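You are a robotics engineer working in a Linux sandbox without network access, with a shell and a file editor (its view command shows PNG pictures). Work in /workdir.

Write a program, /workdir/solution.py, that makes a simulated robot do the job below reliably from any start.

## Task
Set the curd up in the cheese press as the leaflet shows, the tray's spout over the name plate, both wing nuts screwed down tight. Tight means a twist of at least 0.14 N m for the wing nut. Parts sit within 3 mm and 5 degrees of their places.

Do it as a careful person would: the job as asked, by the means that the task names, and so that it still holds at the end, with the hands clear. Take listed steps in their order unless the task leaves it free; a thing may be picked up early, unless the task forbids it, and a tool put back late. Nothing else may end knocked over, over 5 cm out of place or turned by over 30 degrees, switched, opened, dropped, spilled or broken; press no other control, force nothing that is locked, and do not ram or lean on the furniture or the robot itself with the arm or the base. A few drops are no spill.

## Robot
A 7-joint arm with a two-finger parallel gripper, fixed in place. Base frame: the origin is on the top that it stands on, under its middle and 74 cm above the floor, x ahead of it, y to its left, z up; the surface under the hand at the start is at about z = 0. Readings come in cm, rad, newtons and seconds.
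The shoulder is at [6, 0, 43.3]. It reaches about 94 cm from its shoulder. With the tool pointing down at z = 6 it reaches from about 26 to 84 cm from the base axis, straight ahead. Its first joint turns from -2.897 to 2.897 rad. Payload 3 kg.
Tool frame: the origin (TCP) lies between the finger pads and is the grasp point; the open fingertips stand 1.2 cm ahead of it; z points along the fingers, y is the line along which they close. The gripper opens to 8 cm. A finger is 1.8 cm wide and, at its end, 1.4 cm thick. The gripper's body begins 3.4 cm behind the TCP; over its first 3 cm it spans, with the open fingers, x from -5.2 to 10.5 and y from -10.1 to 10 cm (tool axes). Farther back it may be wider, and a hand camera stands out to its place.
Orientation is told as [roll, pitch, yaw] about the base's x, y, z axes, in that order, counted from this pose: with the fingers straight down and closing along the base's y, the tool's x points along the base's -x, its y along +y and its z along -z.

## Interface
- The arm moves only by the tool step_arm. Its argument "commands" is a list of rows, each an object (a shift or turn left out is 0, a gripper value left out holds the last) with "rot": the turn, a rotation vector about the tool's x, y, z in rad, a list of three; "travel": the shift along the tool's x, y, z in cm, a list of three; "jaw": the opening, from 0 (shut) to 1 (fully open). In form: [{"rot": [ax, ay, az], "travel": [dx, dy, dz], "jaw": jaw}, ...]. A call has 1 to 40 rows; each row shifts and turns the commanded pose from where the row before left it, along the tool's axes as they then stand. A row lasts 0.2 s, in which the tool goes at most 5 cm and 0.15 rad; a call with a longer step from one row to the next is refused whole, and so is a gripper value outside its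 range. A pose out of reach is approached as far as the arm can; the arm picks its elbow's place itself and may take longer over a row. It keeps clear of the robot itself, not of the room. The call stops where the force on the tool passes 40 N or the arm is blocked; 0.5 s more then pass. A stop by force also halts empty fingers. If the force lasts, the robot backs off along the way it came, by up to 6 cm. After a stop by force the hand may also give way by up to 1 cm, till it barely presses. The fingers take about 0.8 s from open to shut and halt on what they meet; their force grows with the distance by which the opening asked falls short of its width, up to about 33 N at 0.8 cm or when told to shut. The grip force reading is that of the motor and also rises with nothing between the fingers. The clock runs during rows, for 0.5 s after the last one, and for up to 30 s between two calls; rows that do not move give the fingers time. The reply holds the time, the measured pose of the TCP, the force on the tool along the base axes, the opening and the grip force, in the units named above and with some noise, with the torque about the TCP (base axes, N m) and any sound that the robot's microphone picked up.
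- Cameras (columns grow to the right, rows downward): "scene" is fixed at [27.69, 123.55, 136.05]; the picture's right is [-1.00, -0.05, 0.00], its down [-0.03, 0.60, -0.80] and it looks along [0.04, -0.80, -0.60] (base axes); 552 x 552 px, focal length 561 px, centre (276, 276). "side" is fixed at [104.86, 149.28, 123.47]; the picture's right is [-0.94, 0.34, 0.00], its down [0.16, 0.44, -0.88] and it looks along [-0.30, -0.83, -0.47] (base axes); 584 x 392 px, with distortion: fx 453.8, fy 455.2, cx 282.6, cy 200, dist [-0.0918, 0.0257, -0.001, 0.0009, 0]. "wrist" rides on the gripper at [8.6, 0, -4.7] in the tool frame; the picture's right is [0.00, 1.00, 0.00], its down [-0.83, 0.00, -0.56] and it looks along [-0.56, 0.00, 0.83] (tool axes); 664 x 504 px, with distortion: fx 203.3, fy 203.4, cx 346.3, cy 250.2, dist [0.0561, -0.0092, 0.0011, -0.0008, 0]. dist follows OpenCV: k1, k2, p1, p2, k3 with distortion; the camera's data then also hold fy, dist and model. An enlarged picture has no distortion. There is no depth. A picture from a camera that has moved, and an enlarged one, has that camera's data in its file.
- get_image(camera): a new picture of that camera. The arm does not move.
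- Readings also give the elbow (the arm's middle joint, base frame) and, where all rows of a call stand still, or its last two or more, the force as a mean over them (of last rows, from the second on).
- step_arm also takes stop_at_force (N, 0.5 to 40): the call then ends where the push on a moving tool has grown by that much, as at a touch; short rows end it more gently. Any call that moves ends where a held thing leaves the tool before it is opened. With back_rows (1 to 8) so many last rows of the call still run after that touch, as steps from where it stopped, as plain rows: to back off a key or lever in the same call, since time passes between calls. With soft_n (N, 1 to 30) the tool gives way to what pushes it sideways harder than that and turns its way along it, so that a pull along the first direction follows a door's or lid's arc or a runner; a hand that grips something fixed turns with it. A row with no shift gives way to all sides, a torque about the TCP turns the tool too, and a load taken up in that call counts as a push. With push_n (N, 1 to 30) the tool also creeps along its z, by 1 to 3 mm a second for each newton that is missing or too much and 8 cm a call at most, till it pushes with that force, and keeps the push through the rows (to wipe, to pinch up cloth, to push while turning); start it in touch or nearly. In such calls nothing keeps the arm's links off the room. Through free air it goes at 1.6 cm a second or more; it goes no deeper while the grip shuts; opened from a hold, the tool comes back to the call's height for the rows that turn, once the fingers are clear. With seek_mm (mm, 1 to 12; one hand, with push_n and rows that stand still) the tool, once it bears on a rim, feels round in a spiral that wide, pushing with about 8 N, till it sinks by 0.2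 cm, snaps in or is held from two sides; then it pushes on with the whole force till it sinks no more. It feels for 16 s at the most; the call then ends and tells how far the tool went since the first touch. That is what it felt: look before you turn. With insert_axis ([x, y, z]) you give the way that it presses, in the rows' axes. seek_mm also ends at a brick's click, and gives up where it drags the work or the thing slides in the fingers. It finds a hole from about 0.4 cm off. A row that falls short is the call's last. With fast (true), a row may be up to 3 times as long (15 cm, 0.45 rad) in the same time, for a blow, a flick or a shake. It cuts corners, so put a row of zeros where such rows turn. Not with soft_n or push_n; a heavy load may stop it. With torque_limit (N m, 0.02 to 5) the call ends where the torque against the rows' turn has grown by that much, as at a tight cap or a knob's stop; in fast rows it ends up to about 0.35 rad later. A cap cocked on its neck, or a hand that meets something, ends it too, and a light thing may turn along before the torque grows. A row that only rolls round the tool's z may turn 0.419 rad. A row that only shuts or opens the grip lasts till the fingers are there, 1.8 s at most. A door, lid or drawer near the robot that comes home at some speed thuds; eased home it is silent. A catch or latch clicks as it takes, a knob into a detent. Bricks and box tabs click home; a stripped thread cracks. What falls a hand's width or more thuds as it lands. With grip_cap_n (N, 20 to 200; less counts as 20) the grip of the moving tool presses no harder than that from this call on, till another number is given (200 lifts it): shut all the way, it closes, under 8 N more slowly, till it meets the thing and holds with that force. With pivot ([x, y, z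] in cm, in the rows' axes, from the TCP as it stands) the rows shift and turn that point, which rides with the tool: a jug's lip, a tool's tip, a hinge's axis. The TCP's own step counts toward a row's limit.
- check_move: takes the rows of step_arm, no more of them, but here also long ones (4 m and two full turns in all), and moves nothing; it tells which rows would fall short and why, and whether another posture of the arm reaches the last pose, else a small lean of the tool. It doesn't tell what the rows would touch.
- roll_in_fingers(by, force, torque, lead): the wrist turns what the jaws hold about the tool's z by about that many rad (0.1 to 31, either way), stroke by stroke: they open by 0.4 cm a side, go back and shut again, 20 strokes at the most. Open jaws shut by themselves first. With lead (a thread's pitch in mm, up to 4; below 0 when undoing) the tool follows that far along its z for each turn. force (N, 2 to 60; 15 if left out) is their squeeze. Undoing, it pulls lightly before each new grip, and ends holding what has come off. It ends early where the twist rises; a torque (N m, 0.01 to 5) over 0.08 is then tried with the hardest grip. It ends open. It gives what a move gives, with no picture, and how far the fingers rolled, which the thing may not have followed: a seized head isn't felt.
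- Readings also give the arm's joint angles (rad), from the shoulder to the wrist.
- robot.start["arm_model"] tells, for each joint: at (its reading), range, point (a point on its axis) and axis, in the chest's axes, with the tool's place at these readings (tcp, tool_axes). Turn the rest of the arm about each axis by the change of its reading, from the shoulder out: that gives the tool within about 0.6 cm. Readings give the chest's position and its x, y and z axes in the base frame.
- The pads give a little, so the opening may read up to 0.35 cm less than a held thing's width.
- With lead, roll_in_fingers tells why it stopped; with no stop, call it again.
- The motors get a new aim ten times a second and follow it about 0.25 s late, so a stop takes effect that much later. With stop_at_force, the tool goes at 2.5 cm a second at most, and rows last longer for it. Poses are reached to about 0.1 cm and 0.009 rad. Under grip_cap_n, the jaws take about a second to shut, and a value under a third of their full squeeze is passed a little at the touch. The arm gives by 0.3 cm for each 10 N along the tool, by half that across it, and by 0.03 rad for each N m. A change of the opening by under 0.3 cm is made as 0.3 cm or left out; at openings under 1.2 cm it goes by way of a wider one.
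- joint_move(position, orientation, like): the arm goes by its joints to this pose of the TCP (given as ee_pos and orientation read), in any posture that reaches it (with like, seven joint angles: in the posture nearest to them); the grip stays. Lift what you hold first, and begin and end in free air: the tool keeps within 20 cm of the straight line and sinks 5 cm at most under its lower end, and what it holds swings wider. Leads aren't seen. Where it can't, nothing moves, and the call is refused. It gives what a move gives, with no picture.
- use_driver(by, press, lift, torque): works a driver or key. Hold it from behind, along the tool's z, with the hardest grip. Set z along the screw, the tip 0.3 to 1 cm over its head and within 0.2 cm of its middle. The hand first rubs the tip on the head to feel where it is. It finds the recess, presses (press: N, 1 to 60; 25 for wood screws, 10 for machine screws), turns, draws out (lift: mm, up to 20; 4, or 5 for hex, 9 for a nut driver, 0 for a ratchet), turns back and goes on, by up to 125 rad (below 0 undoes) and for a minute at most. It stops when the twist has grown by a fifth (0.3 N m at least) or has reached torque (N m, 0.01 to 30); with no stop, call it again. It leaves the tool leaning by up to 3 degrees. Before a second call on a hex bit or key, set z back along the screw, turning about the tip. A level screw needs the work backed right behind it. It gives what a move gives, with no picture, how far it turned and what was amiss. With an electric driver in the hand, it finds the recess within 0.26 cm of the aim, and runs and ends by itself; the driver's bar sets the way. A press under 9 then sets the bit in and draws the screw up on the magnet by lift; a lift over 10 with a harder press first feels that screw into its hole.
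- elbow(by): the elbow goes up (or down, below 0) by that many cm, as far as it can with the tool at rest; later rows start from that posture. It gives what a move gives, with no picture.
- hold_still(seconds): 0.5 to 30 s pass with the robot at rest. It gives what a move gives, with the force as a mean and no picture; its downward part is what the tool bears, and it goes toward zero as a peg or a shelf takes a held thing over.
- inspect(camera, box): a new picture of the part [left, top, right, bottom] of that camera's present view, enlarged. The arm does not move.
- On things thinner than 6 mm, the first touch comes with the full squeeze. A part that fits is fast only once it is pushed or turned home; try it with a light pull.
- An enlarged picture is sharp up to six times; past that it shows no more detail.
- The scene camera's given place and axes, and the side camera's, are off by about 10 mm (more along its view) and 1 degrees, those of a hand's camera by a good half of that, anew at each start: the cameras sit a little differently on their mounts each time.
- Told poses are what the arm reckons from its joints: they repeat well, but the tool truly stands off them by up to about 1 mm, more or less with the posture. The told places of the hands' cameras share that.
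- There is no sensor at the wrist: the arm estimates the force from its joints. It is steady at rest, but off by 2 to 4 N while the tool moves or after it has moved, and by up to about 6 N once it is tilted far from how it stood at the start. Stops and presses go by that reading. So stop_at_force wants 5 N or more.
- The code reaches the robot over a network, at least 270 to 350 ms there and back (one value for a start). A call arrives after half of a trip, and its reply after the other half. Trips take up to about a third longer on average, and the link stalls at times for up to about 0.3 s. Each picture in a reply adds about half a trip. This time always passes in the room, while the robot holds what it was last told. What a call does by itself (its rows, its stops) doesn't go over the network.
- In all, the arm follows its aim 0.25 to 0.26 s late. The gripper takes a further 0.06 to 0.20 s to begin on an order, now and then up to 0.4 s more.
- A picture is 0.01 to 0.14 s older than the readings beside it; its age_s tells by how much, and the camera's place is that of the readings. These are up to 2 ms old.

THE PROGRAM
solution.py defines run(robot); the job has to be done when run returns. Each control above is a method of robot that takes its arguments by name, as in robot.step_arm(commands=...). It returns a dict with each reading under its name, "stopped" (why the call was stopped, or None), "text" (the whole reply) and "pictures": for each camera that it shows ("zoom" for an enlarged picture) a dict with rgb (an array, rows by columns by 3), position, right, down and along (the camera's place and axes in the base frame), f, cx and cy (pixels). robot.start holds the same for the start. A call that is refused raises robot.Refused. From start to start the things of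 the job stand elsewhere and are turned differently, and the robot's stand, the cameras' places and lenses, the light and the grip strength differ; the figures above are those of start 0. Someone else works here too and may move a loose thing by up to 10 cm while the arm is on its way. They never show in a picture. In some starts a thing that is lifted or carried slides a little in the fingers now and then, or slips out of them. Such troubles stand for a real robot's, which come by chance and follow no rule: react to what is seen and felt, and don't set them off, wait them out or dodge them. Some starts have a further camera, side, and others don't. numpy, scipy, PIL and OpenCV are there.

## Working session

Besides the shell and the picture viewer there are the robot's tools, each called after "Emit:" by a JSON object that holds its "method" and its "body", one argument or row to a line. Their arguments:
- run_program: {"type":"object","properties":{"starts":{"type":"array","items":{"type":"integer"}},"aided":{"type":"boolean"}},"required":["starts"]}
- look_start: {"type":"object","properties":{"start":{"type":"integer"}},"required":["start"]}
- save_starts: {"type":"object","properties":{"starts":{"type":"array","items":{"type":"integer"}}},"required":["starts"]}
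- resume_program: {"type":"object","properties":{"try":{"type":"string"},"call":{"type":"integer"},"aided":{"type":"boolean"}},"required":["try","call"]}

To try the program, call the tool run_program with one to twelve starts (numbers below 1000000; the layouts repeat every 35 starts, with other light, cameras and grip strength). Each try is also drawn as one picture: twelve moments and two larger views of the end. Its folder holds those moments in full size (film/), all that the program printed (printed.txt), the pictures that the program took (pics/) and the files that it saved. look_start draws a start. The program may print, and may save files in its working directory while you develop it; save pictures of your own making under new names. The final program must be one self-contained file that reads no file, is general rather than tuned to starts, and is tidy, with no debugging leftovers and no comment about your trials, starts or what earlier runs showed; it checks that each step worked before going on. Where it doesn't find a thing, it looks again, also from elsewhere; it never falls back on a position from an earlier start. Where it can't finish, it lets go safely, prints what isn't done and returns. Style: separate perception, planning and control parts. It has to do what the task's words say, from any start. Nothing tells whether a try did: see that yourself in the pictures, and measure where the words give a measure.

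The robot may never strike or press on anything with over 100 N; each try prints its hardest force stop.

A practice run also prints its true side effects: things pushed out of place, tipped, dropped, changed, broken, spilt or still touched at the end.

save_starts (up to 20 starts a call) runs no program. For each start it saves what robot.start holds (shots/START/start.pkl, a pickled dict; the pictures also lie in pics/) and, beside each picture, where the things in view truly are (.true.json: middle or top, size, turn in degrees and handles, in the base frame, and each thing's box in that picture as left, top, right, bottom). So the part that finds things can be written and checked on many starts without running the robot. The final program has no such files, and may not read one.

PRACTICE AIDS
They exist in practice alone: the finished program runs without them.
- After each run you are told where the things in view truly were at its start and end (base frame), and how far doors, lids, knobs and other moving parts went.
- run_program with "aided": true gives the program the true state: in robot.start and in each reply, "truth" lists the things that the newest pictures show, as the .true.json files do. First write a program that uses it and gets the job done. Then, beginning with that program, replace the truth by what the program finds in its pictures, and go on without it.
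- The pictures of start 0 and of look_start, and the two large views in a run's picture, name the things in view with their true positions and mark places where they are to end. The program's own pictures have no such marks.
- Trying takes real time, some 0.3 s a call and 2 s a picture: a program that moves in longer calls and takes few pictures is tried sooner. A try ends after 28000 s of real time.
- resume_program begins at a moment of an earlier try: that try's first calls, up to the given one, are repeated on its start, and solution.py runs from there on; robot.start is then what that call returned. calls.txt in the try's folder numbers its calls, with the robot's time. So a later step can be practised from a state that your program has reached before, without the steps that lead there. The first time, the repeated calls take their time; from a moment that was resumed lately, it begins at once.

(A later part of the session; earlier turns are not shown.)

```bash
cd /workdir; cat src/a_geometry.py src/b_shapes.py src/b_z_kinds.py
```

```text
"""Sets the curd up in the cheese press as the leaflet shows.

Lengths are in cm and angles in rad. The file has five parts: geometry, the shapes
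of the things, perception, planning and control.
"""
import collections
import copy
import dataclasses
import functools
import itertools

import cv2
import numpy as np
from scipy import ndimage
from scipy.spatial import ConvexHull
from scipy.spatial.transform import Rotation

# ======================================================================================
# Geometry
# ======================================================================================

X, Y, Z = np.eye(3)
DEG = np.pi / 180
FINGERS_DOWN = np.diag([-1.0, 1.0, -1.0])


def unit(v):
    v = np.asarray(v, float)
    return v / np.maximum(np.linalg.norm(v, axis=-1, keepdims=True), 1e-12)


def turn(rotvec):
    return cv2.Rodrigues(np.asarray(rotvec, float))[0]


def rotvec(matrix):
    return Rotation.from_matrix(matrix).as_rotvec()


def angle(a, b):
    return float(np.arctan2(np.linalg.norm(np.cross(a, b)), np.dot(a, b)))


def swing(a, b):
    """The smallest rotation that takes direction a to direction b."""
    axis = np.cross(a, b)
    if np.linalg.norm(axis) < 1e-9:
        axis = np.cross(a, X if abs(a[0]) < 0.9 else Y)
    return turn(unit(axis) * angle(a, b))


def tool_axes(yaw, tilt=0.0):
    """Fingers down, turned by yaw, then tilted about the line along which they close.

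    A positive tilt raises the hand's camera.
    """
    return turn(Z * yaw) @ FINGERS_DOWN @ turn(Y * tilt)


def yaws(count, whole=2 * np.pi):
    return np.array([turn(Z * whole * k / count) for k in range(count)])


class Pose:
    def __init__(self, p=(0.0, 0.0, 0.0), R=None):
        self.p = np.array(p, float)
        self.R = np.eye(3) if R is None else np.array(R, float)

    def __matmul__(self, other):
        return Pose(self.p + self.R @ other.p, self.R @ other.R)

    def __call__(self, points):
        return np.asarray(points, float) @ self.R.T + self.p

    def local(self, points):
        return (np.asarray(points, float) - self.p) @ self.R

    def inv(self):
        return Pose(-self.p @ self.R, self.R.T)

    def shifted(self, by):
        return Pose(self.p + by, self.R)

    def nudged(self, twist):
        """Shifted by twist[:3] and turned about its own origin by twist[3:] (outer axes)."""
        return Pose(self.p + twist[:3], turn(twist[3:]) @ self.R)

    def twist_from(self, other):
        return np.r_[self.p - other.p, rotvec(self.R @ other.R.T)]

    def towards(self, other, share):
        return self.nudged(share * other.twist_from(self))

    @property
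    def axis(self):
        return self.R[:, 2]


class Tube:
    """An upright cylinder, with a bore if one is given."""

    def __init__(self, radius, bottom, top, bore=0.0, at=(0.0, 0.0)):
        self.radius, self.bottom, self.top, self.bore = radius, bottom, top, bore
        self.at = np.array(at, float)
        a = np.linspace(0, 2 * np.pi, 24, endpoint=False)
        rim = self.at + radius * np.c_[np.cos(a), np.sin(a)]
        self.corners = np.vstack([np.c_[rim, np.full(len(a), z)] for z in (bottom, top)])

    def distance(self, points):
        r = np.linalg.norm(points[..., :2] - self.at, axis=-1)
        side = np.maximum(r - self.radius, self.bore - r) if self.bore else r - self.radius
        end = np.maximum(points[..., 2] - self.top, self.bottom - points[..., 2])
        outside = np.hypot(np.maximum(side, 0), np.maximum(end, 0))
        return outside + np.minimum(np.maximum(side, end), 0)

    def entry(self, points, ray, skin):
        """How many lengths of each ray lie between its point and the solid under its skin."""
        dz = np.where(np.abs(ray[:, 2]) < 1e-9, 1e-9, ray[:, 2])
        t0, t1 = (self.bottom + skin - points[:, 2]) / dz, (self.top - skin - points[:, 2]) / dz
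        enter, leave = self._crossing(points, ray, self.radius - skin)
        enter = np.maximum(np.maximum(enter, np.minimum(t0, t1)), 0)
        leave = np.minimum(leave, np.maximum(t0, t1))
        if self.bore:
            bore_in, bore_out = self._crossing(points, ray, self.bore + skin)
            enter = np.where((bore_in <= enter) & (enter < bore_out), bore_out, enter)
        return np.where(enter < leave, enter, np.inf)

    def _crossing(self, points, ray, radius):
        q = points[:, :2] - self.at
        a = (ray[:, :2] ** 2).sum(1) + 1e-12
        b = (q * ray[:, :2]).sum(1)
        root = np.sqrt(np.maximum(b * b - a * ((q ** 2).sum(1) - radius ** 2), 0))
        return (-b - root) / a, (-b + root) / a


class Hull:
    """The convex body spanned by some corners."""

    def __init__(self, corners):
        self.corners = np.array(corners, float)
        self.planes = np.unique(ConvexHull(self.corners).equations.round(6), axis=0)

    def distance(self, points):
        return (points @ self.planes[:, :3].T + self.planes[:, 3]).max(-1)

    def entry(self, points, ray, skin):
        height = points @ self.planes[:, :3].T + self.planes[:, 3] + skin
        rate = ray @ self.planes[:, :3].T
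        rate = np.where(np.abs(rate) < 1e-9, 1e-9, rate)
        t = -height / rate
        enter = np.maximum(np.where(rate < 0, t, 0).max(1), 0)
        return np.where(enter < np.where(rate > 0, t, np.inf).min(1), enter, np.inf)


def box(xs, ys, zs):
    return Hull(list(itertools.product(xs, ys, zs)))


def loop(corners):
    return list(zip(corners, list(corners[1:]) + [corners[0]]))


def rectangle(half_x, half_y, z):
    return loop([(-half_x, -half_y, z), (half_x, -half_y, z),
                 (half_x, half_y, z), (-half_x, half_y, z)])


def surface_points(solids, spacing):
    points = []
    for solid in solids:
        hull = ConvexHull(solid.corners)
        for a, b, c in hull.points[hull.simplices]:
            n = int(np.ceil(max(np.linalg.norm(e) for e in (b - a, c - b, a - c)) / spacing))
            i, j = np.triu_indices(n + 1)
            points.append(a + np.outer(i / n, b - a) + np.outer(1 - j / n, c - a))
    points = np.vstack(points)
    points = points[np.unique((points / spacing).round(), axis=0, return_index=True)[1]]
    return np.vstack([points] + [solid.corners for solid in solids])


class Shape:
    """A thing's solid pieces, and the edges by which a picture shows it.

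    lines are pairs of ends; rings are (radius, z, x, y); walls are upright cylinders
    (radius, bottom, top, x, y), whose outline depends on where they are seen from.
    A coil has no steady edges, and is known by the outline of its colour alone.
    """

    def __init__(self, solids, lines=(), rings=(), walls=(), step=0.2, coil=False):
        self.solids, self.step, self.coil = solids, step, coil
        points, tangents = [np.zeros((0, 3))], [np.zeros((0, 3))]
        for a, b in np.array(lines, float).reshape(-1, 2, 3):
            shares = self._shares(np.linalg.norm(b - a))
            points.append(a + shares[:, None] * (b - a))
            tangents.append(np.tile(unit(b - a), (len(shares), 1)))
        for radius, z, x, y in rings:
            a = 2 * np.pi * self._shares(2 * np.pi * radius, least=12)
            points.append(np.c_[x + radius * np.cos(a), y + radius * np.sin(a), z + 0 * a])
            tangents.append(np.c_[-np.sin(a), np.cos(a), 0 * a])
        self.points, self.tangents = np.vstack(points), np.vstack(tangents)
        self.walls = np.array([(x, y, bottom + share * (top - bottom), radius, side)
                               for radius, bottom, top, x, y in walls for side in (-1, 1)
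                               for share in self._shares(top - bottom)]).reshape(-1, 5)
        self.corners = np.vstack([s.corners for s in solids])
        self.middle = (self.corners.min(0) + self.corners.max(0)) / 2
        self.reach = np.linalg.norm(self.corners - self.middle, axis=1).max()

    def _shares(self, length, least=1):
        count = max(least, int(round(length / self.step)))
        return (np.arange(count) + 0.5) / count

    def distance(self, points):
        return np.min([s.distance(points) for s in self.solids], axis=0)

    def entry(self, points, rays, skin=0.015):
        return np.min([s.entry(points, rays, skin) for s in self.solids], axis=0)

    def filling(self):
        """Points spread through the solids."""
        low, high = self.corners.min(0), self.corners.max(0)
        points = np.random.default_rng(0).uniform(low, high, (2000, 3))
        return points[self.distance(points) < -0.08][:40]

    def skin(self):
        """Points spread over the solids."""
        return surface_points(self.solids, 0.8)

    def edges(self, eyes, every=1):
        """For each eye: points along the edges, their directions, and which of them it sees."""
        walls, count = self.walls[::every], len(eyes)
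        toward = eyes[:, None, :2] - walls[:, :2]
        a = np.arctan2(toward[..., 1], toward[..., 0]) + walls[:, 4] * np.arccos(np.minimum(
            walls[:, 3] / np.maximum(np.linalg.norm(toward, axis=-1), 1e-6), 1))
        outline = walls[:, :3] + walls[:, 3:4] * np.stack([np.cos(a), np.sin(a), 0 * a], -1)
        points = np.concatenate([np.tile(self.points[::every], (count, 1, 1)), outline], 1)
        tangents = np.vstack([self.tangents[::every], np.tile(Z, (len(walls), 1))])
        flat, rays = points.reshape(-1, 3), (eyes[:, None] - points).reshape(-1, 3)
        seen = self.entry(flat, rays) > 1
        if self.coil:
            seen &= self.entry(flat, -rays) > 1
        return points, tangents, seen.reshape(count, -1)


class Body:
    """A shape at a pose."""

    def __init__(self, shape, pose):
        self.shape, self.pose = shape, pose

    @property
    def middle(self):
        return self.pose(self.shape.middle)

    def distance(self, points):
        return self.shape.distance(self.pose.local(points))

    def hides(self, points, eye, skin=-0.03):
        points = self.pose.local(points)
        return self.shape.entry(points, self.pose.local(eye) - points, skin) < 1

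    @property
    def corners(self):
        return self.pose(self.shape.corners)

    def placed(self, pose):
        body = copy.copy(self)
        body.pose = pose
        return body

    def turned(self, rotation):
        """The body turned about its middle (outer axes)."""
        R = rotation @ self.pose.R
        return self.placed(Pose(self.middle - R @ self.shape.middle, R))


class Relief:
    """How high things stand over the table, as a grid round a centre."""

    CELL, HALF = 0.125, (480, 420)

    def __init__(self, centre):
        self.centre = centre
        self.heights = np.zeros((2 * self.HALF[0], 2 * self.HALF[1]), np.float32)

    def with_bodies(self, bodies, heights=0.0):
        relief = Relief(self.centre)
        np.maximum(self.heights, heights, out=relief.heights)
        for body in bodies:
            for solid in body.shape.solids:
                corners = body.pose(solid.corners)
                cells = self.cells(corners)
                low, high = np.maximum(cells.min(0) - 1, 0), cells.max(0) + 2
                window = relief.heights[low[0]:high[0], low[1]:high[1]]
                above = self.places(np.argwhere(np.ones(window.shape)) + low, 60.0)
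                down = np.tile(-body.pose.R[2], (len(above), 1))
                top = 60.0 - solid.entry(body.pose.local(above), down, 0.0)
                np.maximum(window, top.reshape(window.shape), out=window)
        return relief

    def cells(self, points):
        cells = self.centre.local(points)[..., :2] / self.CELL + self.HALF
        return np.clip(cells, 0, np.array(self.heights.shape) - 1).astype(np.int32)

    def places(self, cells, z):
        local = (cells + 0.5 - self.HALF) * self.CELL
        return self.centre(np.concatenate([local, np.full_like(local[..., :1], z)], -1))

    def under(self, points):
        cells = self.cells(points)
        return self.heights[cells[..., 0], cells[..., 1]]

    def landing(self, origin, ray, over):
        """Where a downward ray first comes within over of the top."""
        points = origin + np.arange(4, 150, 0.2)[:, None] * ray
        return points[np.argmax(points[:, 2] - over <= self.under(points))]

    def widened(self):
        """(margin, heights) with everything grown sideways by rising margins."""
        levels, heights = [(0.0, self.heights)], self.heights
        for step in range(1, 13):
            kernel = cv2.MORPH_RECT if step % 2 else cv2.MORPH_CROSS
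            heights = cv2.dilate(heights, cv2.getStructuringElement(kernel, (3, 3)))
            if step in (1, 2, 4, 7, 12):
                levels.append((step * self.CELL, heights))
        return levels

    def gaps(self, points):
        """For sets of points, the least height over each widened top."""
        index = self.cells(points) @ np.array([self.heights.shape[1], 1], np.int32)
        return [(points[..., 2] - heights.take(index)).min(-1) for _, heights in self.widened]

    def clearance(self, points):
        """How far sets of points keep from everything. Room underneath counts double."""
        margins = [margin for margin, _ in self.widened]
        least = [np.maximum(margin, 2 * gap)
                 for margin, gap in zip([-np.inf] + margins, self.gaps(points))]
        return np.minimum(np.min(least, axis=0), margins[-1])

# ======================================================================================
# The shapes of the things. A part's origin is the middle of its underside, z its axis.
# The press's origin is on the table under its middle, x toward a post, the name plate
# at -y.
# ======================================================================================

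SIDES = (-1, 1)
BOARD_TOP, BED_TOP, RAIL_TOP = 1.2, 3.6, 2.0
POST_X, POST_RADIUS, POST_TOP, THREAD_FOOT = 8.5, 0.395, 18.3, 15.4
THREAD_PITCH_MM = 1.25


def round_part(radius, height, bore=0.0, mouth=0.0, step=0.1):
    rings = [(r, z, 0, 0) for r in (radius, mouth) if r for z in (0, height)]
    return Shape([Tube(radius, 0, height, bore)], rings=rings,
                 walls=[(radius, 0, height, 0, 0)], step=step)


def tray_shapes():
    """The whole tray, and the tray as its spout alone shows it."""
    out, inner, high, gap, lip, end, low, floor = 5.0, 4.72, 2.18, 0.79, 1.1, 7.4, 1.7, 0.45
    solids = [box((-out, out), (-out, out), (0, floor)), box((-out, out), (inner, out), (0, high)),
              Tube(4.2, 0, 0.78, 3.85), box((-lip, lip), (-end, -out), (0, floor))]
    spout, walls = [((-gap, -end, floor), (gap, -end, floor))], []
    for s in SIDES:
        solids += [box((s * inner, s * out), (-out, out), (0, high)),
                   box((s * gap, s * out), (-out, -inner), (0, high)),
                   box((s * gap, s * lip), (-end, -out), (0, low))]
        spout += [((s * w, -out, z), (s * w, -end, z))
                  for w, z in ((gap, low), (lip, low), (gap, floor))]
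        for w in (out, inner):
            walls += [((0, w, high), (s * w, w, high)), ((s * w, w, high), (s * w, -w, high)),
                      ((s * w, -w, high), (s * gap, -w, high))]
    rings = [(3.76, 0.64, 0, 0), (3.92, 0.8, 0, 0), (4.24, 0.8, 0, 0)]
    return Shape(solids, walls + spout, rings, step=0.25), Shape(solids, spout, step=0.12)


def crossbar_shape():
    half, high, boss = 1.2, 1.4, 1.4
    solids = [box((-7.6, 7.6), (-half, half), (0.05, high - 0.05))]
    solids += [Tube(boss, 0, high, 0.46, (s * POST_X, 0)) for s in SIDES]
    lines = [((-7.6, s * half, z), (7.6, s * half, z)) for s in SIDES for z in (0.07, high - 0.07)]
    rings = [(r, z, s * POST_X, 0) for s in SIDES for r in (boss, 0.54) for z in (0, high)]
    return Shape(solids, lines, rings, [(boss, 0, high, s * POST_X, 0) for s in SIDES])


def wing_nut_shape():
    radius, high, half = 0.825, 1.2, 0.178
    wing = [(0.7, 0.2), (1.5, 0.5), (2.1, 1.4), (2.0, 2.1), (1.3, 2.1), (0.7, 1.25)]
    solids, lines = [Tube(radius, 0, high, 0.42)], []
    for s in SIDES:
        solids.append(Hull([(s * x, t * half, z) for x, z in wing for t in SIDES]))
        lines += [((s * a[0], t * half, a[1]), (s * b[0], t * half, b[1]))
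                  for a, b in zip(wing, wing[1:]) for t in SIDES]
        lines += [((s * x, -half, z), (s * x, half, z)) for x, z in wing[1:5]]
    rings = [(r, z, 0, 0) for r in (radius, 0.48) for z in (0, high)]
    return Shape(solids, lines, rings, [(radius, 0, high, 0, 0)], step=0.08)


def press_shape():
    out, inner, rim = 5.7, 5.07, 4.11
    solids = [box((-11, 11), (-6.5, 6.5), (BOARD_TOP, BED_TOP - 0.1))]
    for s in SIDES:
        solids += [box((-out, out), (s * inner, s * out), (BED_TOP - 0.1, rim - 0.1)),
                   box((s * inner, s * out), (-out, out), (BED_TOP - 0.1, rim - 0.1)),
                   Tube(POST_RADIUS, BED_TOP, POST_TOP - 0.1, at=(s * POST_X, 0)),
                   Tube(0.95, BED_TOP, BED_TOP + 0.8, at=(s * POST_X, 0))]
    lines = (rectangle(out, out, rim) + rectangle(5.27, 5.27, rim) + rectangle(out, out, BED_TOP)
             + rectangle(inner, inner, BED_TOP) + rectangle(10.92, 6.42, BED_TOP - 0.08))
    walls = [(POST_RADIUS, BED_TOP + 1.2, POST_TOP - 0.2, s * POST_X, 0) for s in SIDES]
    rings = [(POST_RADIUS, THREAD_FOOT, s * POST_X, 0) for s in SIDES]
    return Shape(solids, lines, rings, walls, step=0.3)


def board_shape():
    solids = [box((-34, 34), (-18, 14), (0, BOARD_TOP)),
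              box((14.5, 26.5), (0, 2), (BOARD_TOP, RAIL_TOP))]
    solids += [Tube(0.36, BOARD_TOP, 2.5, at=(x, 9)) for x in (16, 22)]
    corners = [(-33.95, -17.95), (33.95, -17.95), (33.95, 13.95), (-33.95, 13.95)]
    return Shape(solids, loop([(x, y, BOARD_TOP) for x, y in corners]), step=1.0)


def leaflet_shape():
    """A card that leans back from its foot, the middle of which is the origin."""
    face = [(-21, 0, 0), (21, 0, 0), (21, 9.6, 26.5), (-21, 9.6, 26.5)]
    return Shape([Hull(face + [(-21, 19.3, 0), (21, 19.3, 0)])], loop(face), step=1.0)


TRAY, SPOUT = tray_shapes()
CURD = Shape([Tube(2.9, 0.3, 4.5), Tube(2.6, 0, 4.8)], walls=[(2.9, 0.3, 4.5, 0, 0)],
             rings=[(2.9, 0.3, 0, 0), (2.9, 4.5, 0, 0), (2.59, 4.8, 0, 0)])
MOULD = round_part(3.695, 6.6, bore=3.22, mouth=3.35, step=0.25)
FOLLOWER = Shape([Tube(3.08, 0.17, 1.0), Tube(2.9, 0, 1.0), Tube(0.8, 1.0, 3.1)],
                 rings=[(3.08, 0.17, 0, 0), (3.08, 1.0, 0, 0), (0.8, 1.0, 0, 0), (0.6, 3.2, 0, 0)],
                 walls=[(3.08, 0.17, 1.0, 0, 0), (0.8, 1.0, 3.0, 0, 0)], step=0.15)
BLOCK = round_part(1.895, 2.8, bore=0.86, mouth=0.93)
CROSSBAR = crossbar_shape()
SPRING = Shape([Tube(0.79, 0.1, 2.7), Tube(0.68, 0, 2.8)], walls=[(0.79, 0.2, 2.6, 0, 0)],
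               rings=[(0.79, 0.07, 0, 0), (0.79, 2.73, 0, 0)], step=0.08, coil=True)
WASHER = round_part(1.2, 0.5, bore=0.44, mouth=0.53, step=0.08)
WING_NUT = wing_nut_shape()
PRESS = press_shape()
POST_TIP = Shape([Tube(POST_RADIUS, -4.5, -0.13)], rings=[(0.27, 0, 0, 0)],
                 walls=[(POST_RADIUS, -4.5, -0.2, 0, 0)], step=0.06)
POST_PAIR = Shape([Tube(POST_RADIUS, -9, -0.13, at=(s * POST_X, 0)) for s in SIDES],
                  rings=[(0.27, 0, s * POST_X, 0) for s in SIDES],
                  walls=[(POST_RADIUS, -9, -0.2, s * POST_X, 0) for s in SIDES], step=0.1)
BOARD = board_shape()
LEAFLET = leaflet_shape()
ROBOT_STAND = Shape([box((-30, 14.7), (-13.1, 21.7), (6.4, 10)), Tube(8.5, 10, 50, at=(6, 0))])

FINGERTIP_Z, FULL_OPENING = 1.2, 8.0


def finger_solids(opening):
    solids = []
    for s in SIDES:
        y = s * opening / 2
        pad = [(x, y + s * d, z) for d in (0, 1.4) for w, z in ((0.89, -0.47), (0.89, 0.95),
                                                                 (0.65, FINGERTIP_Z))
               for x in (-w, w)]
        shank = [(x, y + s * d, z) for w, ds, z in ((0.89, (0.8, 1.4), -0.45),
                                                    (1.05, (1.9, 2.6), -2.3))
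                 for x in (-w, w) for d in ds]
        root = box((-1.05, 1.05), (y + s * 1.2, y + s * 2.6), (-3.5, -2.3))
        solids += [Hull(pad), Hull(shank), root]
    return solids


def hand_solids():
    lens = Pose([8.85, 0, -6.35], turn(Y * -34 * DEG))
    return [Hull([(x, y, z) for w, z in ((1.9, -3.4), (2.4, -10.5))
                  for x in (-w, w) for y in (-10.2, 10.2)]),
            box((-5.25, -2.0), (-1.75, 1.75), (-8.1, -4.4)),
            Hull(lens(list(itertools.product((-1.25, 1.25), repeat=3)))),
            Hull([(x, y, z + d) for x, z in ((2.5, -10), (8, -7))
                  for y in (-0.6, 0.6) for d in (-0.7, 0.7)]),
            Tube(3.3, -10.5, -8.8), Tube(4.6, -27, -10.3),
            box((-2.5, 2.5), (-10, 10), (-15.5, -10.5))]


@functools.lru_cache(maxsize=None)
def hand_shape(opening):
    return Shape(finger_solids(opening) + hand_solids()[:2])


def open_fingers_shape(sides):
    """The edges that the hand's camera sees of the fully open fingers."""
    edges = [((0.849, 0.963, -0.38), (0.839, 0.968, 0.95)), ((0.8, 0.823, -0.489), (-0.9, 0.821, -0.49)),
             ((0.847, 1.461, -0.39), (0.832, 1.457, 0.95)), ((0.695, 0.15, 1.178), (0.72, 1.25, 1.174)),
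             ((-0.935, 0.1, -0.434), (-0.941, 0.72, -0.447)), ((0.826, 0.1, -0.439), (0.834, 0.75, -0.447)),
             ((-0.951, 0.855, -0.565), (-1.056, 1.574, -1.809)),
             ((0.848, 1.566, -0.444), (1.004, 2.231, -1.683)),
             ((0.865, 0.851, -0.56), (0.953, 1.588, -1.807))]
    cores = [box((-0.7, 0.7), (s * 4.1, s * 5.3), (-0.3, 1.0)) for s in sides]
    return Shape(cores, [(np.array(e) + 4 * Y) * (1, s, 1) for e in edges for s in sides], step=0.06)


def attitudes(*sets):
    """Rotations from sets of (headings, over how many degrees, tilt about x)."""
    return np.vstack([yaws(count, whole * DEG) @ turn(X * tilt * DEG)
                      for count, whole, tilt in sets])


@dataclasses.dataclass(eq=False)
class Grip:
    """A way to hold a part: the tool's pose on it, the width held and a cost to rank it by.

    A final grip will do for setting the part into the press; others only for laying it anew.
    """
    tool: Pose
    width: float
    cost: float
    final: bool

    @property
    def opening(self):
        return min(self.width + 1.3, FULL_OPENING)

    @property
    def release(self):
        return min(self.width + 1.0, FULL_OPENING)


def grips(point, heading, width, tilts, depths, cost=0.0, final=True, roll=0):
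    """Grips that have a point of the part between the pads, depths ahead of the TCP."""
    return [Grip(Pose(np.array(point) - depth * R[:, 2], R), width,
                 cost + 0.5 * (tilt * DEG) ** 2 + 1.2 * (depth - 0.3) ** 2, final)
            for tilt in tilts for depth in depths
            for R in [tool_axes(heading * DEG, tilt * DEG) @ turn(X * roll * DEG)]]


@dataclasses.dataclass(eq=False)
class Kind:
    """What is known of a sort of part.

    colours: (mean, spread) of log red over green, log blue over green and log brightness,
        all against the grey board.
    attitudes: how it may lie.
    seat: the height of its underside in the finished press.
    entry: the height at which its guide begins.
    proud: how far over its seat a touch may stop it, once it is in its guide.
    circles: radii by which it shows where its colour does not.
    turns: how many times a turn about its axis gives the same shape; 0 if it is round.
    reversible: its two ends are alike.
    usual_lean: how far (degrees) from upright it is likely to be found.
    settles: the lean (degrees) at which it may be let go on the board.
    drop: how far over its seat it may be let go.
    squeeze: how far under its width the jaws may be told to close.
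    """
    name: str
    shape: Shape
    colours: list
    attitudes: np.ndarray
    grips: list
    seat: float
    entry: float
    proud: float = 0.6
    circles: tuple = ()
    turns: int = 0
    reversible: bool = True
    usual_lean: float = 135.0
    settles: float = 0.0
    drop: float = 0.0
    squeeze: float = FULL_OPENING


class Part(Body):
    def __init__(self, kind, pose):
        super().__init__(kind.shape, pose)
        self.kind = kind


UPRIGHT, LYING = (1, 360, 0), (16, 180, 90)
LEANING = (UPRIGHT, (8, 360, 11), (12, 360, 22))
ALL_TILTS = range(-90, 91, 15)
STEEL = ((0.03, 0.03, 0.1), (0.09, 0.09, 0.7))
YELLOW = [((0.2, -0.8, 0.1), (0.13, 0.3, 0.7))]
GREEN = [((-0.27, -0.14, 0.0), (0.11, 0.12, 0.6))]
PAPER = [((0.05, -0.03, 0.65), (0.06, 0.07, 0.35))]


def tray_grips():
    wall = 4.86
    places = [(x, wall, 0) for x in (0, -2.4, 2.4)] + [(x, -wall, 0) for x in (-2.6, 2.6)]
    places += [(s * wall, y, 90) for s in SIDES for y in (0, -3.2, 3.2)]
    return [grip for x, y, heading in places for flip in (0, 180)
            for grip in grips((x, y, 1.5), heading + flip, 0.27, (-20, -10, 0, 10, 20),
                              (0.55, 0.75), 0.1 * min(abs(x), abs(y)))]


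def crossbar_grips():
    square = [grip for x in (0, 1.5, 3, -1.5, -3)
              for grip in grips((x, 0, 0.8), 0, 2.4, (-10, 0, 10, 20), (0.4, 0.65, 0.9),
                                0.1 * x ** 2)]
    outer = [grip for x in (2, 3.5, 5, 6, -2, -3.5, -5, -6)
             for grip in grips((x, 0, 0.8), 0, 2.4, (-25, 0, 30, 45), (0.45, 0.7), 0.1 * x ** 2,
                               final=False)]
    askew = [grip for roll in (-24, -12, 12, 24) for x in (0, 2, -2)
             for grip in grips((x, 0, 0.7), 0, 2.65, (0,), (0.5, 0.7, 0.9), abs(roll) / 30,
                               final=False, roll=roll)]
    return square + outer + askew


def wing_nut_grips():
    by_wings = [grip for skew in (0, -7, 7)
                for grip in grips((0, 0, 1.55), 90 + skew, 4.2, range(-165, 166, 5),
                                  (0.25, 0.45, 0.65), abs(skew) / 30, final=False)]
    return grips((0, 0, 0.7), 0, 1.65, (-10, 0, 10), (0.7, 0.85)) + by_wings


TRAY_KIND = Kind(
    "tray", TRAY, [STEEL], attitudes((72, 360, 0)), tray_grips(),
    seat=3.7, entry=4.11, proud=0.35, circles=(3.8, 4.2), turns=1, reversible=False)
CURD_KIND = Kind(
    "curd", CURD, [((0.06, -0.12, 0.7), (0.05, 0.06, 0.3))], attitudes(*LEANING, LYING),
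    grips((0, 0, 3.0), 0, 5.8, ALL_TILTS, (0.3,))
    + grips((0, 0, 3.6), 0, 5.8, ALL_TILTS, (0.3,), 0.2),
    seat=4.1, entry=4.4, proud=0.4, usual_lean=40, settles=15, squeeze=0.5)
MOULD_KIND = Kind(
    "mould", MOULD, [((0.05, -0.01, 0.5), (0.07, 0.06, 0.35))], attitudes(*LEANING, LYING),
    grips((0, 0, 5.0), 0, 7.39, ALL_TILTS, (0.3,))
    + grips((0, 0, 5.7), 0, 7.39, ALL_TILTS, (0.3,), 0.2),
    seat=4.1, entry=8.9, proud=0.2, usual_lean=40, settles=15)
FOLLOWER_KIND = Kind(
    "follower", FOLLOWER, [((0.27, -0.31, 0.12), (0.07, 0.08, 0.3))],
    attitudes(*LEANING, (16, 360, 137)),
    grips((0, 0, 2.1), 0, 1.6, range(-30, 31, 10), (0.4, 0.6, 0.8))
    + grips((0, 0, 0.55), 0, 6.16, range(-180, 180, 15), (0.0, 0.6), 0.5, final=False),
    seat=8.9, entry=10.7, reversible=False, usual_lean=40, settles=60, drop=0.5)
BLOCK_KIND = Kind(
    "block", BLOCK, [((0.27, -0.14, -0.5), (0.07, 0.08, 0.3))], attitudes(*LEANING, LYING),
    grips((0, 0, 1.9), 0, 3.79, ALL_TILTS, (0.3, 0.6))
    + grips((0, 0, 1.4), 0, 3.79, ALL_TILTS, (0.3,), 0.1),
    seat=9.9, entry=12.1, settles=20, drop=1.0)
CROSSBAR_KIND = Kind(
    "crossbar", CROSSBAR,
    [((-0.27, -0.12, -0.1), (0.1, 0.08, 0.4)), ((-0.06, -0.02, 0.55), (0.05, 0.06, 0.25))],
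    attitudes((60, 180, 0), (120, 360, 28)), crossbar_grips(),
    seat=12.7, entry=POST_TOP, turns=2, settles=20)
SPRING_KIND = Kind(
    "spring", SPRING, [((0.95, -0.17, -0.6), (0.3, 0.15, 0.6))], attitudes(UPRIGHT, LYING),
    grips((0, 0, 1.9), 0, 1.6, ALL_TILTS, (0.3, 0.55, 0.75))
    + grips((0, 0, 1.4), 0, 1.6, ALL_TILTS, (0.3, 0.55, 0.75), 0.1),
    seat=14.1, entry=POST_TOP, settles=12, drop=1.0)
WASHER_KIND = Kind(
    "washer", WASHER, [STEEL], attitudes(UPRIGHT),
    grips((0, 0, 0.25), 0, 2.4, (-10, 0, 10), (0.45, 0.65, 0.85, 1.05)),
    seat=16.9, entry=POST_TOP, circles=(0.5, 1.2), drop=0.5)
NUT_KIND = Kind(
    "wing nut", WING_NUT, [((0.28, -0.85, -0.35), (0.1, 0.22, 0.6))],
    attitudes((12, 180, 0), (12, 180, 180), (24, 360, 90), (24, 360, 65), (24, 360, 115)),
    wing_nut_grips(),
    seat=POST_TOP - 0.2, entry=POST_TOP, proud=0.45, turns=2, reversible=False, settles=24)

Step = collections.namedtuple("Step", "kind side")
LEAFLET_STEPS = (
    [Step(kind, 0) for kind in (TRAY_KIND, CURD_KIND, MOULD_KIND, FOLLOWER_KIND, BLOCK_KIND,
                                CROSSBAR_KIND)]
    + [Step(kind, side) for kind in (SPRING_KIND, WASHER_KIND, NUT_KIND) for side in SIDES])
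```

```bash
cd /workdir; cat src/c_view.py src/e_arm.py
```

```text
# ======================================================================================
# Perception: pictures, and shapes fitted to their edges
# ======================================================================================

CAMERA_IN_TOOL = Pose([8.57, 0.0, -4.63], turn(Y * -34.2 * DEG) @ turn(Z * 90 * DEG))


class View:
    """A picture of the hand's camera without distortion, and where that camera stood."""

    def __init__(self, picture, tcp, opening, mount=CAMERA_IN_TOOL):
        self.f = np.array([picture["f"], picture.get("fy", picture["f"])], float)
        self.centre = np.array([picture["cx"], picture["cy"]], float) - 0.5
        self.rgb = np.ascontiguousarray(picture["rgb"])
        if "dist" in picture:
            lens = np.array([[self.f[0], 0, self.centre[0]], [0, self.f[1], self.centre[1]],
                             [0, 0, 1]])
            self.rgb = cv2.undistort(self.rgb, lens, np.array(picture["dist"], float))
        self.size = np.array(self.rgb.shape[1::-1])
        u, _, vt = np.linalg.svd(np.array([picture[k] for k in ("right", "down", "along")]).T)
        self.tool = Pose(tcp, u @ vt @ CAMERA_IN_TOOL.R.T)
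        self.eye = self.tool @ mount
        self.screens = [Body(hand_shape(round(opening, 1)), self.tool)]
        self.grey = np.zeros(3)

    def project(self, points):
        q = self.eye.local(points)
        return self.centre + self.f * q[..., :2] / np.maximum(q[..., 2:], 1e-3)

    def ray(self, pixels):
        q = (np.asarray(pixels, float) - self.centre) / self.f
        return unit(np.concatenate([q, np.ones_like(q[..., :1])], -1) @ self.eye.R.T)

    def on_level(self, pixels, z):
        ray = self.ray(pixels)
        return self.eye.p + ray * ((z - self.eye.p[2]) / np.minimum(ray[..., 2], -1e-3))[..., None]

    def inside(self, pixels, border=3):
        return ((pixels >= border) & (pixels <= self.size - 1 - border)).all(-1)

    def shows(self, points, screens=()):
        """Which of the points lie in the picture with nothing in front of them."""
        shown = self.inside(self.project(points))
        for screen in [*self.screens, *screens]:
            if shown.any():
                shown[shown] = ~screen.hides(points[shown], self.eye.p)
        return shown

    def pixels_per_cm(self, point):
        return self.f[0] / max(self.eye.local(point)[2], 1.0)

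    @functools.lru_cache(maxsize=8)
    def logs(self, sigma):
        """The logarithms of red, green and blue, blurred."""
        return cv2.log(cv2.GaussianBlur(self.rgb.astype(np.float32), (0, 0), sigma) + 10.0)

    def grid(self, step):
        return np.dstack(np.meshgrid(*[np.arange(0.0, n, step) for n in self.size]))

    def balance(self, board, screens, otherwise):
        """Takes the colour of the grey board as neutral."""
        points = self.on_level(self.grid(14).reshape(-1, 2), BOARD_TOP)
        points = points[board.distance(points - 0.3 * Z) < -0.25]
        points = points[self.shows(points, screens)]
        self.grey = otherwise
        if len(points) > 80:
            self.grey = np.median(sample(self.logs(1.0), self.project(points)[None])[0], axis=0)

    def tint(self, colours, pixels):
        """How like the colours the picture is at some pixels, from 0 to 1."""
        logs = sample(self.logs(1.0), pixels) - self.grey
        features = logs @ np.array([[1, 0, 1 / 3], [-1, -1, 1 / 3], [0, 1, 1 / 3]])
        return np.max([np.exp(-0.5 * (((features - mean) / spread) ** 2).sum(-1))
                       for mean, spread in colours], axis=0).astype(np.float32)

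    @functools.lru_cache(maxsize=8)
    def coil_outline(self, sigma, radius):
        """What is red, with gaps up to twice the radius filled in."""
        logs = self.logs(1.0)
        clear = (logs[..., 0] - logs[..., 1] < 0.5) | (logs[..., 0] + logs[..., 2] < 2 * logs[..., 1] + 0.2)
        clear = cv2.medianBlur(clear.astype(np.uint8), 3)
        near = cv2.distanceTransform(clear, cv2.DIST_L2, cv2.DIST_MASK_PRECISE) <= radius
        filled = cv2.distanceTransform(near.astype(np.uint8), cv2.DIST_L2,
                                       cv2.DIST_MASK_PRECISE) > radius
        return cv2.GaussianBlur(0.7 * filled.astype(np.float32), (0, 0), sigma)

    def strips(self, body, pixels, sigma):
        """The picture at some pixels, with colour boosted against light and shade."""
        sigma = max(1.0, round(sigma * 2) / 2)
        if body.shape.coil:
            radius = 3 * round(self.pixels_per_cm(body.middle) / 4)
            return np.dstack([sample(self.coil_outline(sigma, radius), pixels)] * 3)
        logs = sample(self.logs(sigma), pixels)
        return 1.6 * logs - logs.mean(-1, keepdims=True)


def sample(image, pixels):
    pixels = np.asarray(pixels, np.float32)
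    return cv2.remap(image, pixels[..., 0], pixels[..., 1], cv2.INTER_LINEAR,
                     borderMode=cv2.BORDER_REPLICATE)


def nearest_edges(view, body, pixels, normals, span):
    """Seeks an edge within span pixels along each normal: (offset, trust from 0 to 1)."""
    pitch = max(0.7, span / 8)
    sigma, aside = max(1.0, 0.8 * pitch), max(2.0, 1.3 * pitch)
    count = int(np.ceil(span / pitch)) + 2
    offsets = pitch * np.arange(-count, count + 1)
    across = pixels[:, None] + offsets[None, :, None] * normals[:, None]
    along = (normals[:, ::-1] * (-1, 1))[:, None] * aside
    strips = [view.strips(body, across + k * along, sigma) for k in (-1, 0, 1)]
    profile = sum(strips) / 3
    slope = np.linalg.norm(profile[:, 2:] - profile[:, :-2], axis=-1) * sigma / pitch
    skew = np.linalg.norm(strips[2] - strips[0], axis=-1)[:, 2:-2] * sigma / aside
    left, mid, right = slope[:, :-2], slope[:, 1:-1], slope[:, 2:]
    offsets = offsets[2:-2]
    trust = mid ** 2 / (mid ** 2 + 0.035 ** 2) / (1 + (skew / (0.45 * mid + 1e-6)) ** 4)
    trust *= (mid >= left) & (mid > right)
    best = (trust * mid ** 0.3 * np.exp(-0.5 * (offsets / (0.7 * span)) ** 2)).argmax(1)
    pick = np.arange(len(pixels)), best
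    bend = np.minimum(left[pick] - 2 * mid[pick] + right[pick], -1e-9)
    fine = np.clip(0.5 * (left[pick] - right[pick]) / bend, -0.5, 0.5)
    return offsets[best] + pitch * fine, trust[pick]


class Match:
    """A body's edge points, paired with the edges found within span (cm) of them in a view."""

    def __init__(self, view, body, span, screens=()):
        (points,), tangents, (seen,) = body.shape.edges(body.pose.local([view.eye.p]))
        points, tangents = points[seen], tangents[seen]
        pixels = view.project(body.pose(points))
        ahead = view.project(body.pose(points + 0.01 * tangents)) - pixels
        self.view, self.scale = view, view.pixels_per_cm(body.middle)
        seen = np.zeros(len(points), bool)
        cells = (pixels / (0.8 * body.shape.step * self.scale)).round() @ (1, 1e4)
        seen[np.unique(cells, return_index=True)[1]] = True
        seen &= np.linalg.norm(ahead, axis=1) > 0.002 * self.scale
        self.facing = seen.sum()
        seen &= view.shows(body.pose(points), screens)
        self.points, self.normals = points[seen], unit(ahead[seen])[:, ::-1] * (-1, 1)
        self.span = max(2.0, span * self.scale)
        self.offset = self.trust = np.zeros(0)
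        if seen.any():
            self.offset, self.trust = nearest_edges(view, body, pixels[seen], self.normals,
                                                    self.span)
        self.targets = pixels[seen] + self.offset[:, None] * self.normals

    def equations(self, pose, middle):
        """Normal equations for the twist about middle that brings the points to their edges."""
        view, world = self.view, pose(self.points)
        q = view.eye.local(world)
        miss = ((view.project(world) - self.targets) * self.normals).sum(1)
        g = self.normals * view.f / q[:, 2:]
        g = np.c_[g, -(g * q[:, :2]).sum(1) / q[:, 2]] @ view.eye.R.T
        J = np.c_[g, np.cross(world - middle, g)]
        spread = max(0.6, self.span / 3)
        weight = self.trust / (1 + (miss / spread) ** 2) ** 2 / spread ** 2 * min(1, 40 / len(q))
        return J.T @ (weight[:, None] * J), J.T @ (weight * miss)


def slack(across, up, tilt, yaw):
    """How far a fit may be expected to move a body: cm, cm, degrees, degrees."""
    return slack_along(np.eye(3), (across, across, up), (tilt, tilt, yaw))


def slack_along(axes, shifts, turns):
    """The same along and about any three axes, as the stiffness that holds a fit back."""
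    frame = np.kron(np.eye(2), axes)
    return frame @ np.diag(np.r_[shifts, np.multiply(turns, DEG)] ** -2.0) @ frame.T


def fit(body, views, spans, leeway, screens=()):
    """The body moved, within leeway, till its edges lie on those that the views show."""
    pivot = Pose(body.shape.middle)
    anchor = pose = body.pose @ pivot
    for span in spans:
        matches = [Match(view, body.placed(pose @ pivot.inv()), span, screens) for view in views]
        for _ in range(3):
            H, b = leeway, leeway @ pose.twist_from(anchor)
            for match in matches:
                if len(match.points) > 3:
                    h, g = match.equations(pose @ pivot.inv(), pose.p)
                    H, b = H + h, b + g
            pose = pose.nudged(-np.linalg.solve(H, b))
    return body.placed(pose @ pivot.inv())


def support(body, views, screens=(), least_shown=0.7, give=0.0):
    """The share of the body's visible edges that the views bear out.

    It counts against the body if less than least_shown of its edges are visible at all.
    With give, the body may first slide about that far to suit each view.
    """
    bodies = [fit(body, [view], narrowing(give), slack(give, 0.01, 0.1, 0.3), screens)
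              if give else body for view in views]
    matches = [Match(view, body, 0.08, screens) for view, body in zip(views, bodies)]
    found = sum((m.trust * np.exp(-0.5 * (m.offset / (0.5 * m.span)) ** 2)).sum() for m in matches)
    return found / max(sum(len(m.trust) for m in matches),
                       least_shown * np.mean([m.facing for m in matches]), 10)


def narrowing(span):
    """Spans for a fit that begins with edges up to span away."""
    return [s for s in span * 0.55 ** np.arange(8) if s > 0.06] + [0.05, 0.05]


# ======================================================================================
# Planning: what the arm reaches and which way it goes
# ======================================================================================

FLANGE_BACK, WRIST_OFFSET, LINK_RADIUS = 20.7, 8.8, 6.2
WRIST_SPAN, FULL_STRETCH = (27.0, 69.0), 71.3


def spin(axes, angles):
    """Rotation matrices about one axis for many angles."""
    k = np.cross(np.eye(3), axes)
    return (np.eye(3) + np.sin(angles)[:, None, None] * k
            + (1 - np.cos(angles))[:, None, None] * (k @ k))


class Kinematics:
    def __init__(self, start):
        model = start["arm_model"]
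        chest = Pose(start["chest position"], np.array(start["chest axes"]).T)
        self.zero = np.array(model["at"])
        self.low, self.high = np.array(model["range"]).T
        self.points = chest(model["point"])
        self.axes = unit(np.array(model["axis"]) @ chest.R.T)
        self.tool = chest @ Pose(model["tcp"], np.array(model["tool_axes"]).T)
        self.shoulder = self.points[0]

    def forward(self, joints):
        """For rows of joint angles: joint points, joint axes, tool places and tool axes."""
        R, t = np.tile(np.eye(3), (len(joints), 1, 1)), np.zeros((len(joints), 3))
        points, axes = [], []
        for i, (point, axis) in enumerate(zip(self.points, self.axes)):
            points.append(R @ point + t)
            axes.append(R @ axis)
            R = R @ spin(axis, joints[:, i] - self.zero[i])
            t = points[-1] - R @ point
        return np.stack(points, 1), np.stack(axes, 1), R @ self.tool.p + t, R @ self.tool.R

    def polar(self, pose):
        """A tool pose as azimuth, radius, height, roll and two angles of lean."""
        x, y = pose.p[:2] - self.shoulder[:2]
        azimuth = np.arctan2(y, x)
        relative = turn(-Z * azimuth) @ pose.R @ FINGERS_DOWN
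        lean = swing(Z, relative[:, 2])
        roll = (rotvec(lean.T @ relative)[2] + 135 * DEG) % (2 * np.pi) - 135 * DEG
        return np.r_[azimuth, np.hypot(x, y), pose.p[2], roll, rotvec(lean)[:2]]

    def from_polar(self, polar):
        azimuth, radius, height, roll = polar[:4]
        radial = turn(Z * azimuth)
        return Pose(np.r_[self.shoulder[:2] + radius * radial[:2, 0], height],
                    radial @ turn(np.r_[polar[4:], 0]) @ turn(Z * roll) @ FINGERS_DOWN)

    def wrist_span(self, pose):
        """How far from the shoulder the wrist stands, with the elbow up."""
        flange = pose.p - FLANGE_BACK * pose.axis - self.shoulder
        inward = -unit(np.r_[flange[:2], 0]) - 0.3 * Z * (pose.axis[:2] @ unit(flange[:2]))
        return np.linalg.norm(flange + WRIST_OFFSET * unit(inward - pose.axis * (inward @ pose.axis)))

    def within_span(self, pose, least, most):
        """The pose, moved toward or away from the shoulder till the arm reaches it."""
        outward = unit(np.r_[pose.p[:2] - self.shoulder[:2], 0])
        for _ in range(60):
            span = self.wrist_span(pose)
            if least <= span <= most:
                break
            pose = pose.shifted(outward * (0.4 if span < least else -0.4))
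        return pose

    def solve(self, poses):
        """Joint angles with the elbow as high as the limits allow, and each one's strain.

        The strain is 0 for an easy pose, about 1 for an awkward one, infinite out of reach.
        """
        places, frames = np.array([p.p for p in poses]), np.array([p.R for p in poses])
        polar = np.array([self.polar(p) for p in poses])
        joints = np.tile([0, 0.3, 0, 2.1, 0, 0.75, 0], (len(poses), 1))
        joints[:, 0], joints[:, 6] = polar[:, 0], -polar[:, 3]
        scale = np.r_[np.ones(3), np.full(3, 25.0)]
        for step in range(30):
            joints = np.clip(joints, self.low + 0.03, self.high - 0.03)
            points, axes, tcp, R = self.forward(joints)
            miss = scale * np.c_[places - tcp, rotvec(frames @ R.transpose(0, 2, 1))]
            J = (scale * np.concatenate([np.cross(axes, tcp[:, None] - points), axes], 2))
            inverse = J @ np.linalg.inv(J.transpose(0, 2, 1) @ J + 2.0 * np.eye(6))
            wish = self._crowding(joints) * -1.5
            wish[:, 2] -= 0.3 * joints[:, 2]
            wish *= step < 22
            change = wish + np.einsum("nij,nj->ni", inverse, miss - np.einsum("nij,ni->nj", J, wish))
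            joints = joints + change / np.maximum(1, np.abs(change).max(1, keepdims=True) / 0.4)
        strain = (np.abs(joints[:, 2] * np.sin(joints[:, 1])) + 0.3 * np.abs(joints[:, 2])
                  + 6 * (self._crowding(joints) ** 2).sum(1)
                  + 3 * np.maximum(joints[:, 3] - 2.8, 0) + 2 * np.maximum(1.0 - joints[:, 3], 0))
        strain[(np.linalg.norm(miss, axis=1) > 0.15) | (joints[:, 3] < 0.68)] = np.inf
        return joints, strain

    def _crowding(self, joints):
        crowding = (np.maximum(joints - (self.high - 0.45), 0)
                    + np.minimum(joints - (self.low + 0.45), 0))
        crowding[:, 3] = 0
        return crowding

    def link_balls(self, joints):
        """Centres of balls, LINK_RADIUS wide, that cover the forearm and wrist."""
        points, axes, _, _ = self.forward(joints)
        elbow, wrist, side = points[:, 3], points[:, 5], axes[:, 5]
        balls = [wrist + s * (elbow - wrist) + d * side
                 for s in (0, 0.15, 0.3, 0.5, 0.75, 1) for d in (0, 6.5 * (s < 0.6))]
        return np.stack(balls, 1)


def straight(start, end, step=1.0, turn_step=0.1):
    """Poses along the straight way from start (left out) to end."""
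    twist = end.twist_from(start)
    count = int(np.ceil(max(np.linalg.norm(twist[:3]) / step,
                            np.linalg.norm(twist[3:]) / turn_step, 1e-6)))
    return [start.nudged(twist * (i + 1) / count) for i in range(count)]


def arched(kinematics, start, end, height, step=3.5, turn_step=0.12):
    """Poses that rise from start to a height, go round the shoulder and sink to end."""
    rise = start.shifted(Z * max(0.0, height - start.p[2]))
    sink = end.shifted(Z * max(0.0, height - end.p[2]))
    a, b = kinematics.polar(rise), kinematics.polar(sink)
    count = int(np.ceil(max(np.linalg.norm((b - a)[:3] * (max(a[1], b[1]), 1, 1)) / step,
                            (abs((b - a)[[0, 3]].sum()) + np.linalg.norm((b - a)[4:])) / turn_step,
                            1e-6)))
    poses = (straight(start, rise, step)
             + [kinematics.from_polar(a + (b - a) * (i + 1) / count) for i in range(count)]
             + straight(sink, end, step))
    spans = kinematics.wrist_span(start), kinematics.wrist_span(end)
    limited = []
    for pose in poses[:-1]:
        room = [0.3 * np.linalg.norm(pose.p - p.p) for p in (start, end)]
        least = min(WRIST_SPAN[0], spans[0] + room[0], spans[1] + room[1])
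        most = max(WRIST_SPAN[1], spans[0] - room[0], spans[1] - room[1])
        limited.append(kinematics.within_span(pose, least - 0.1, most + 0.1))
    return limited + [end]
```

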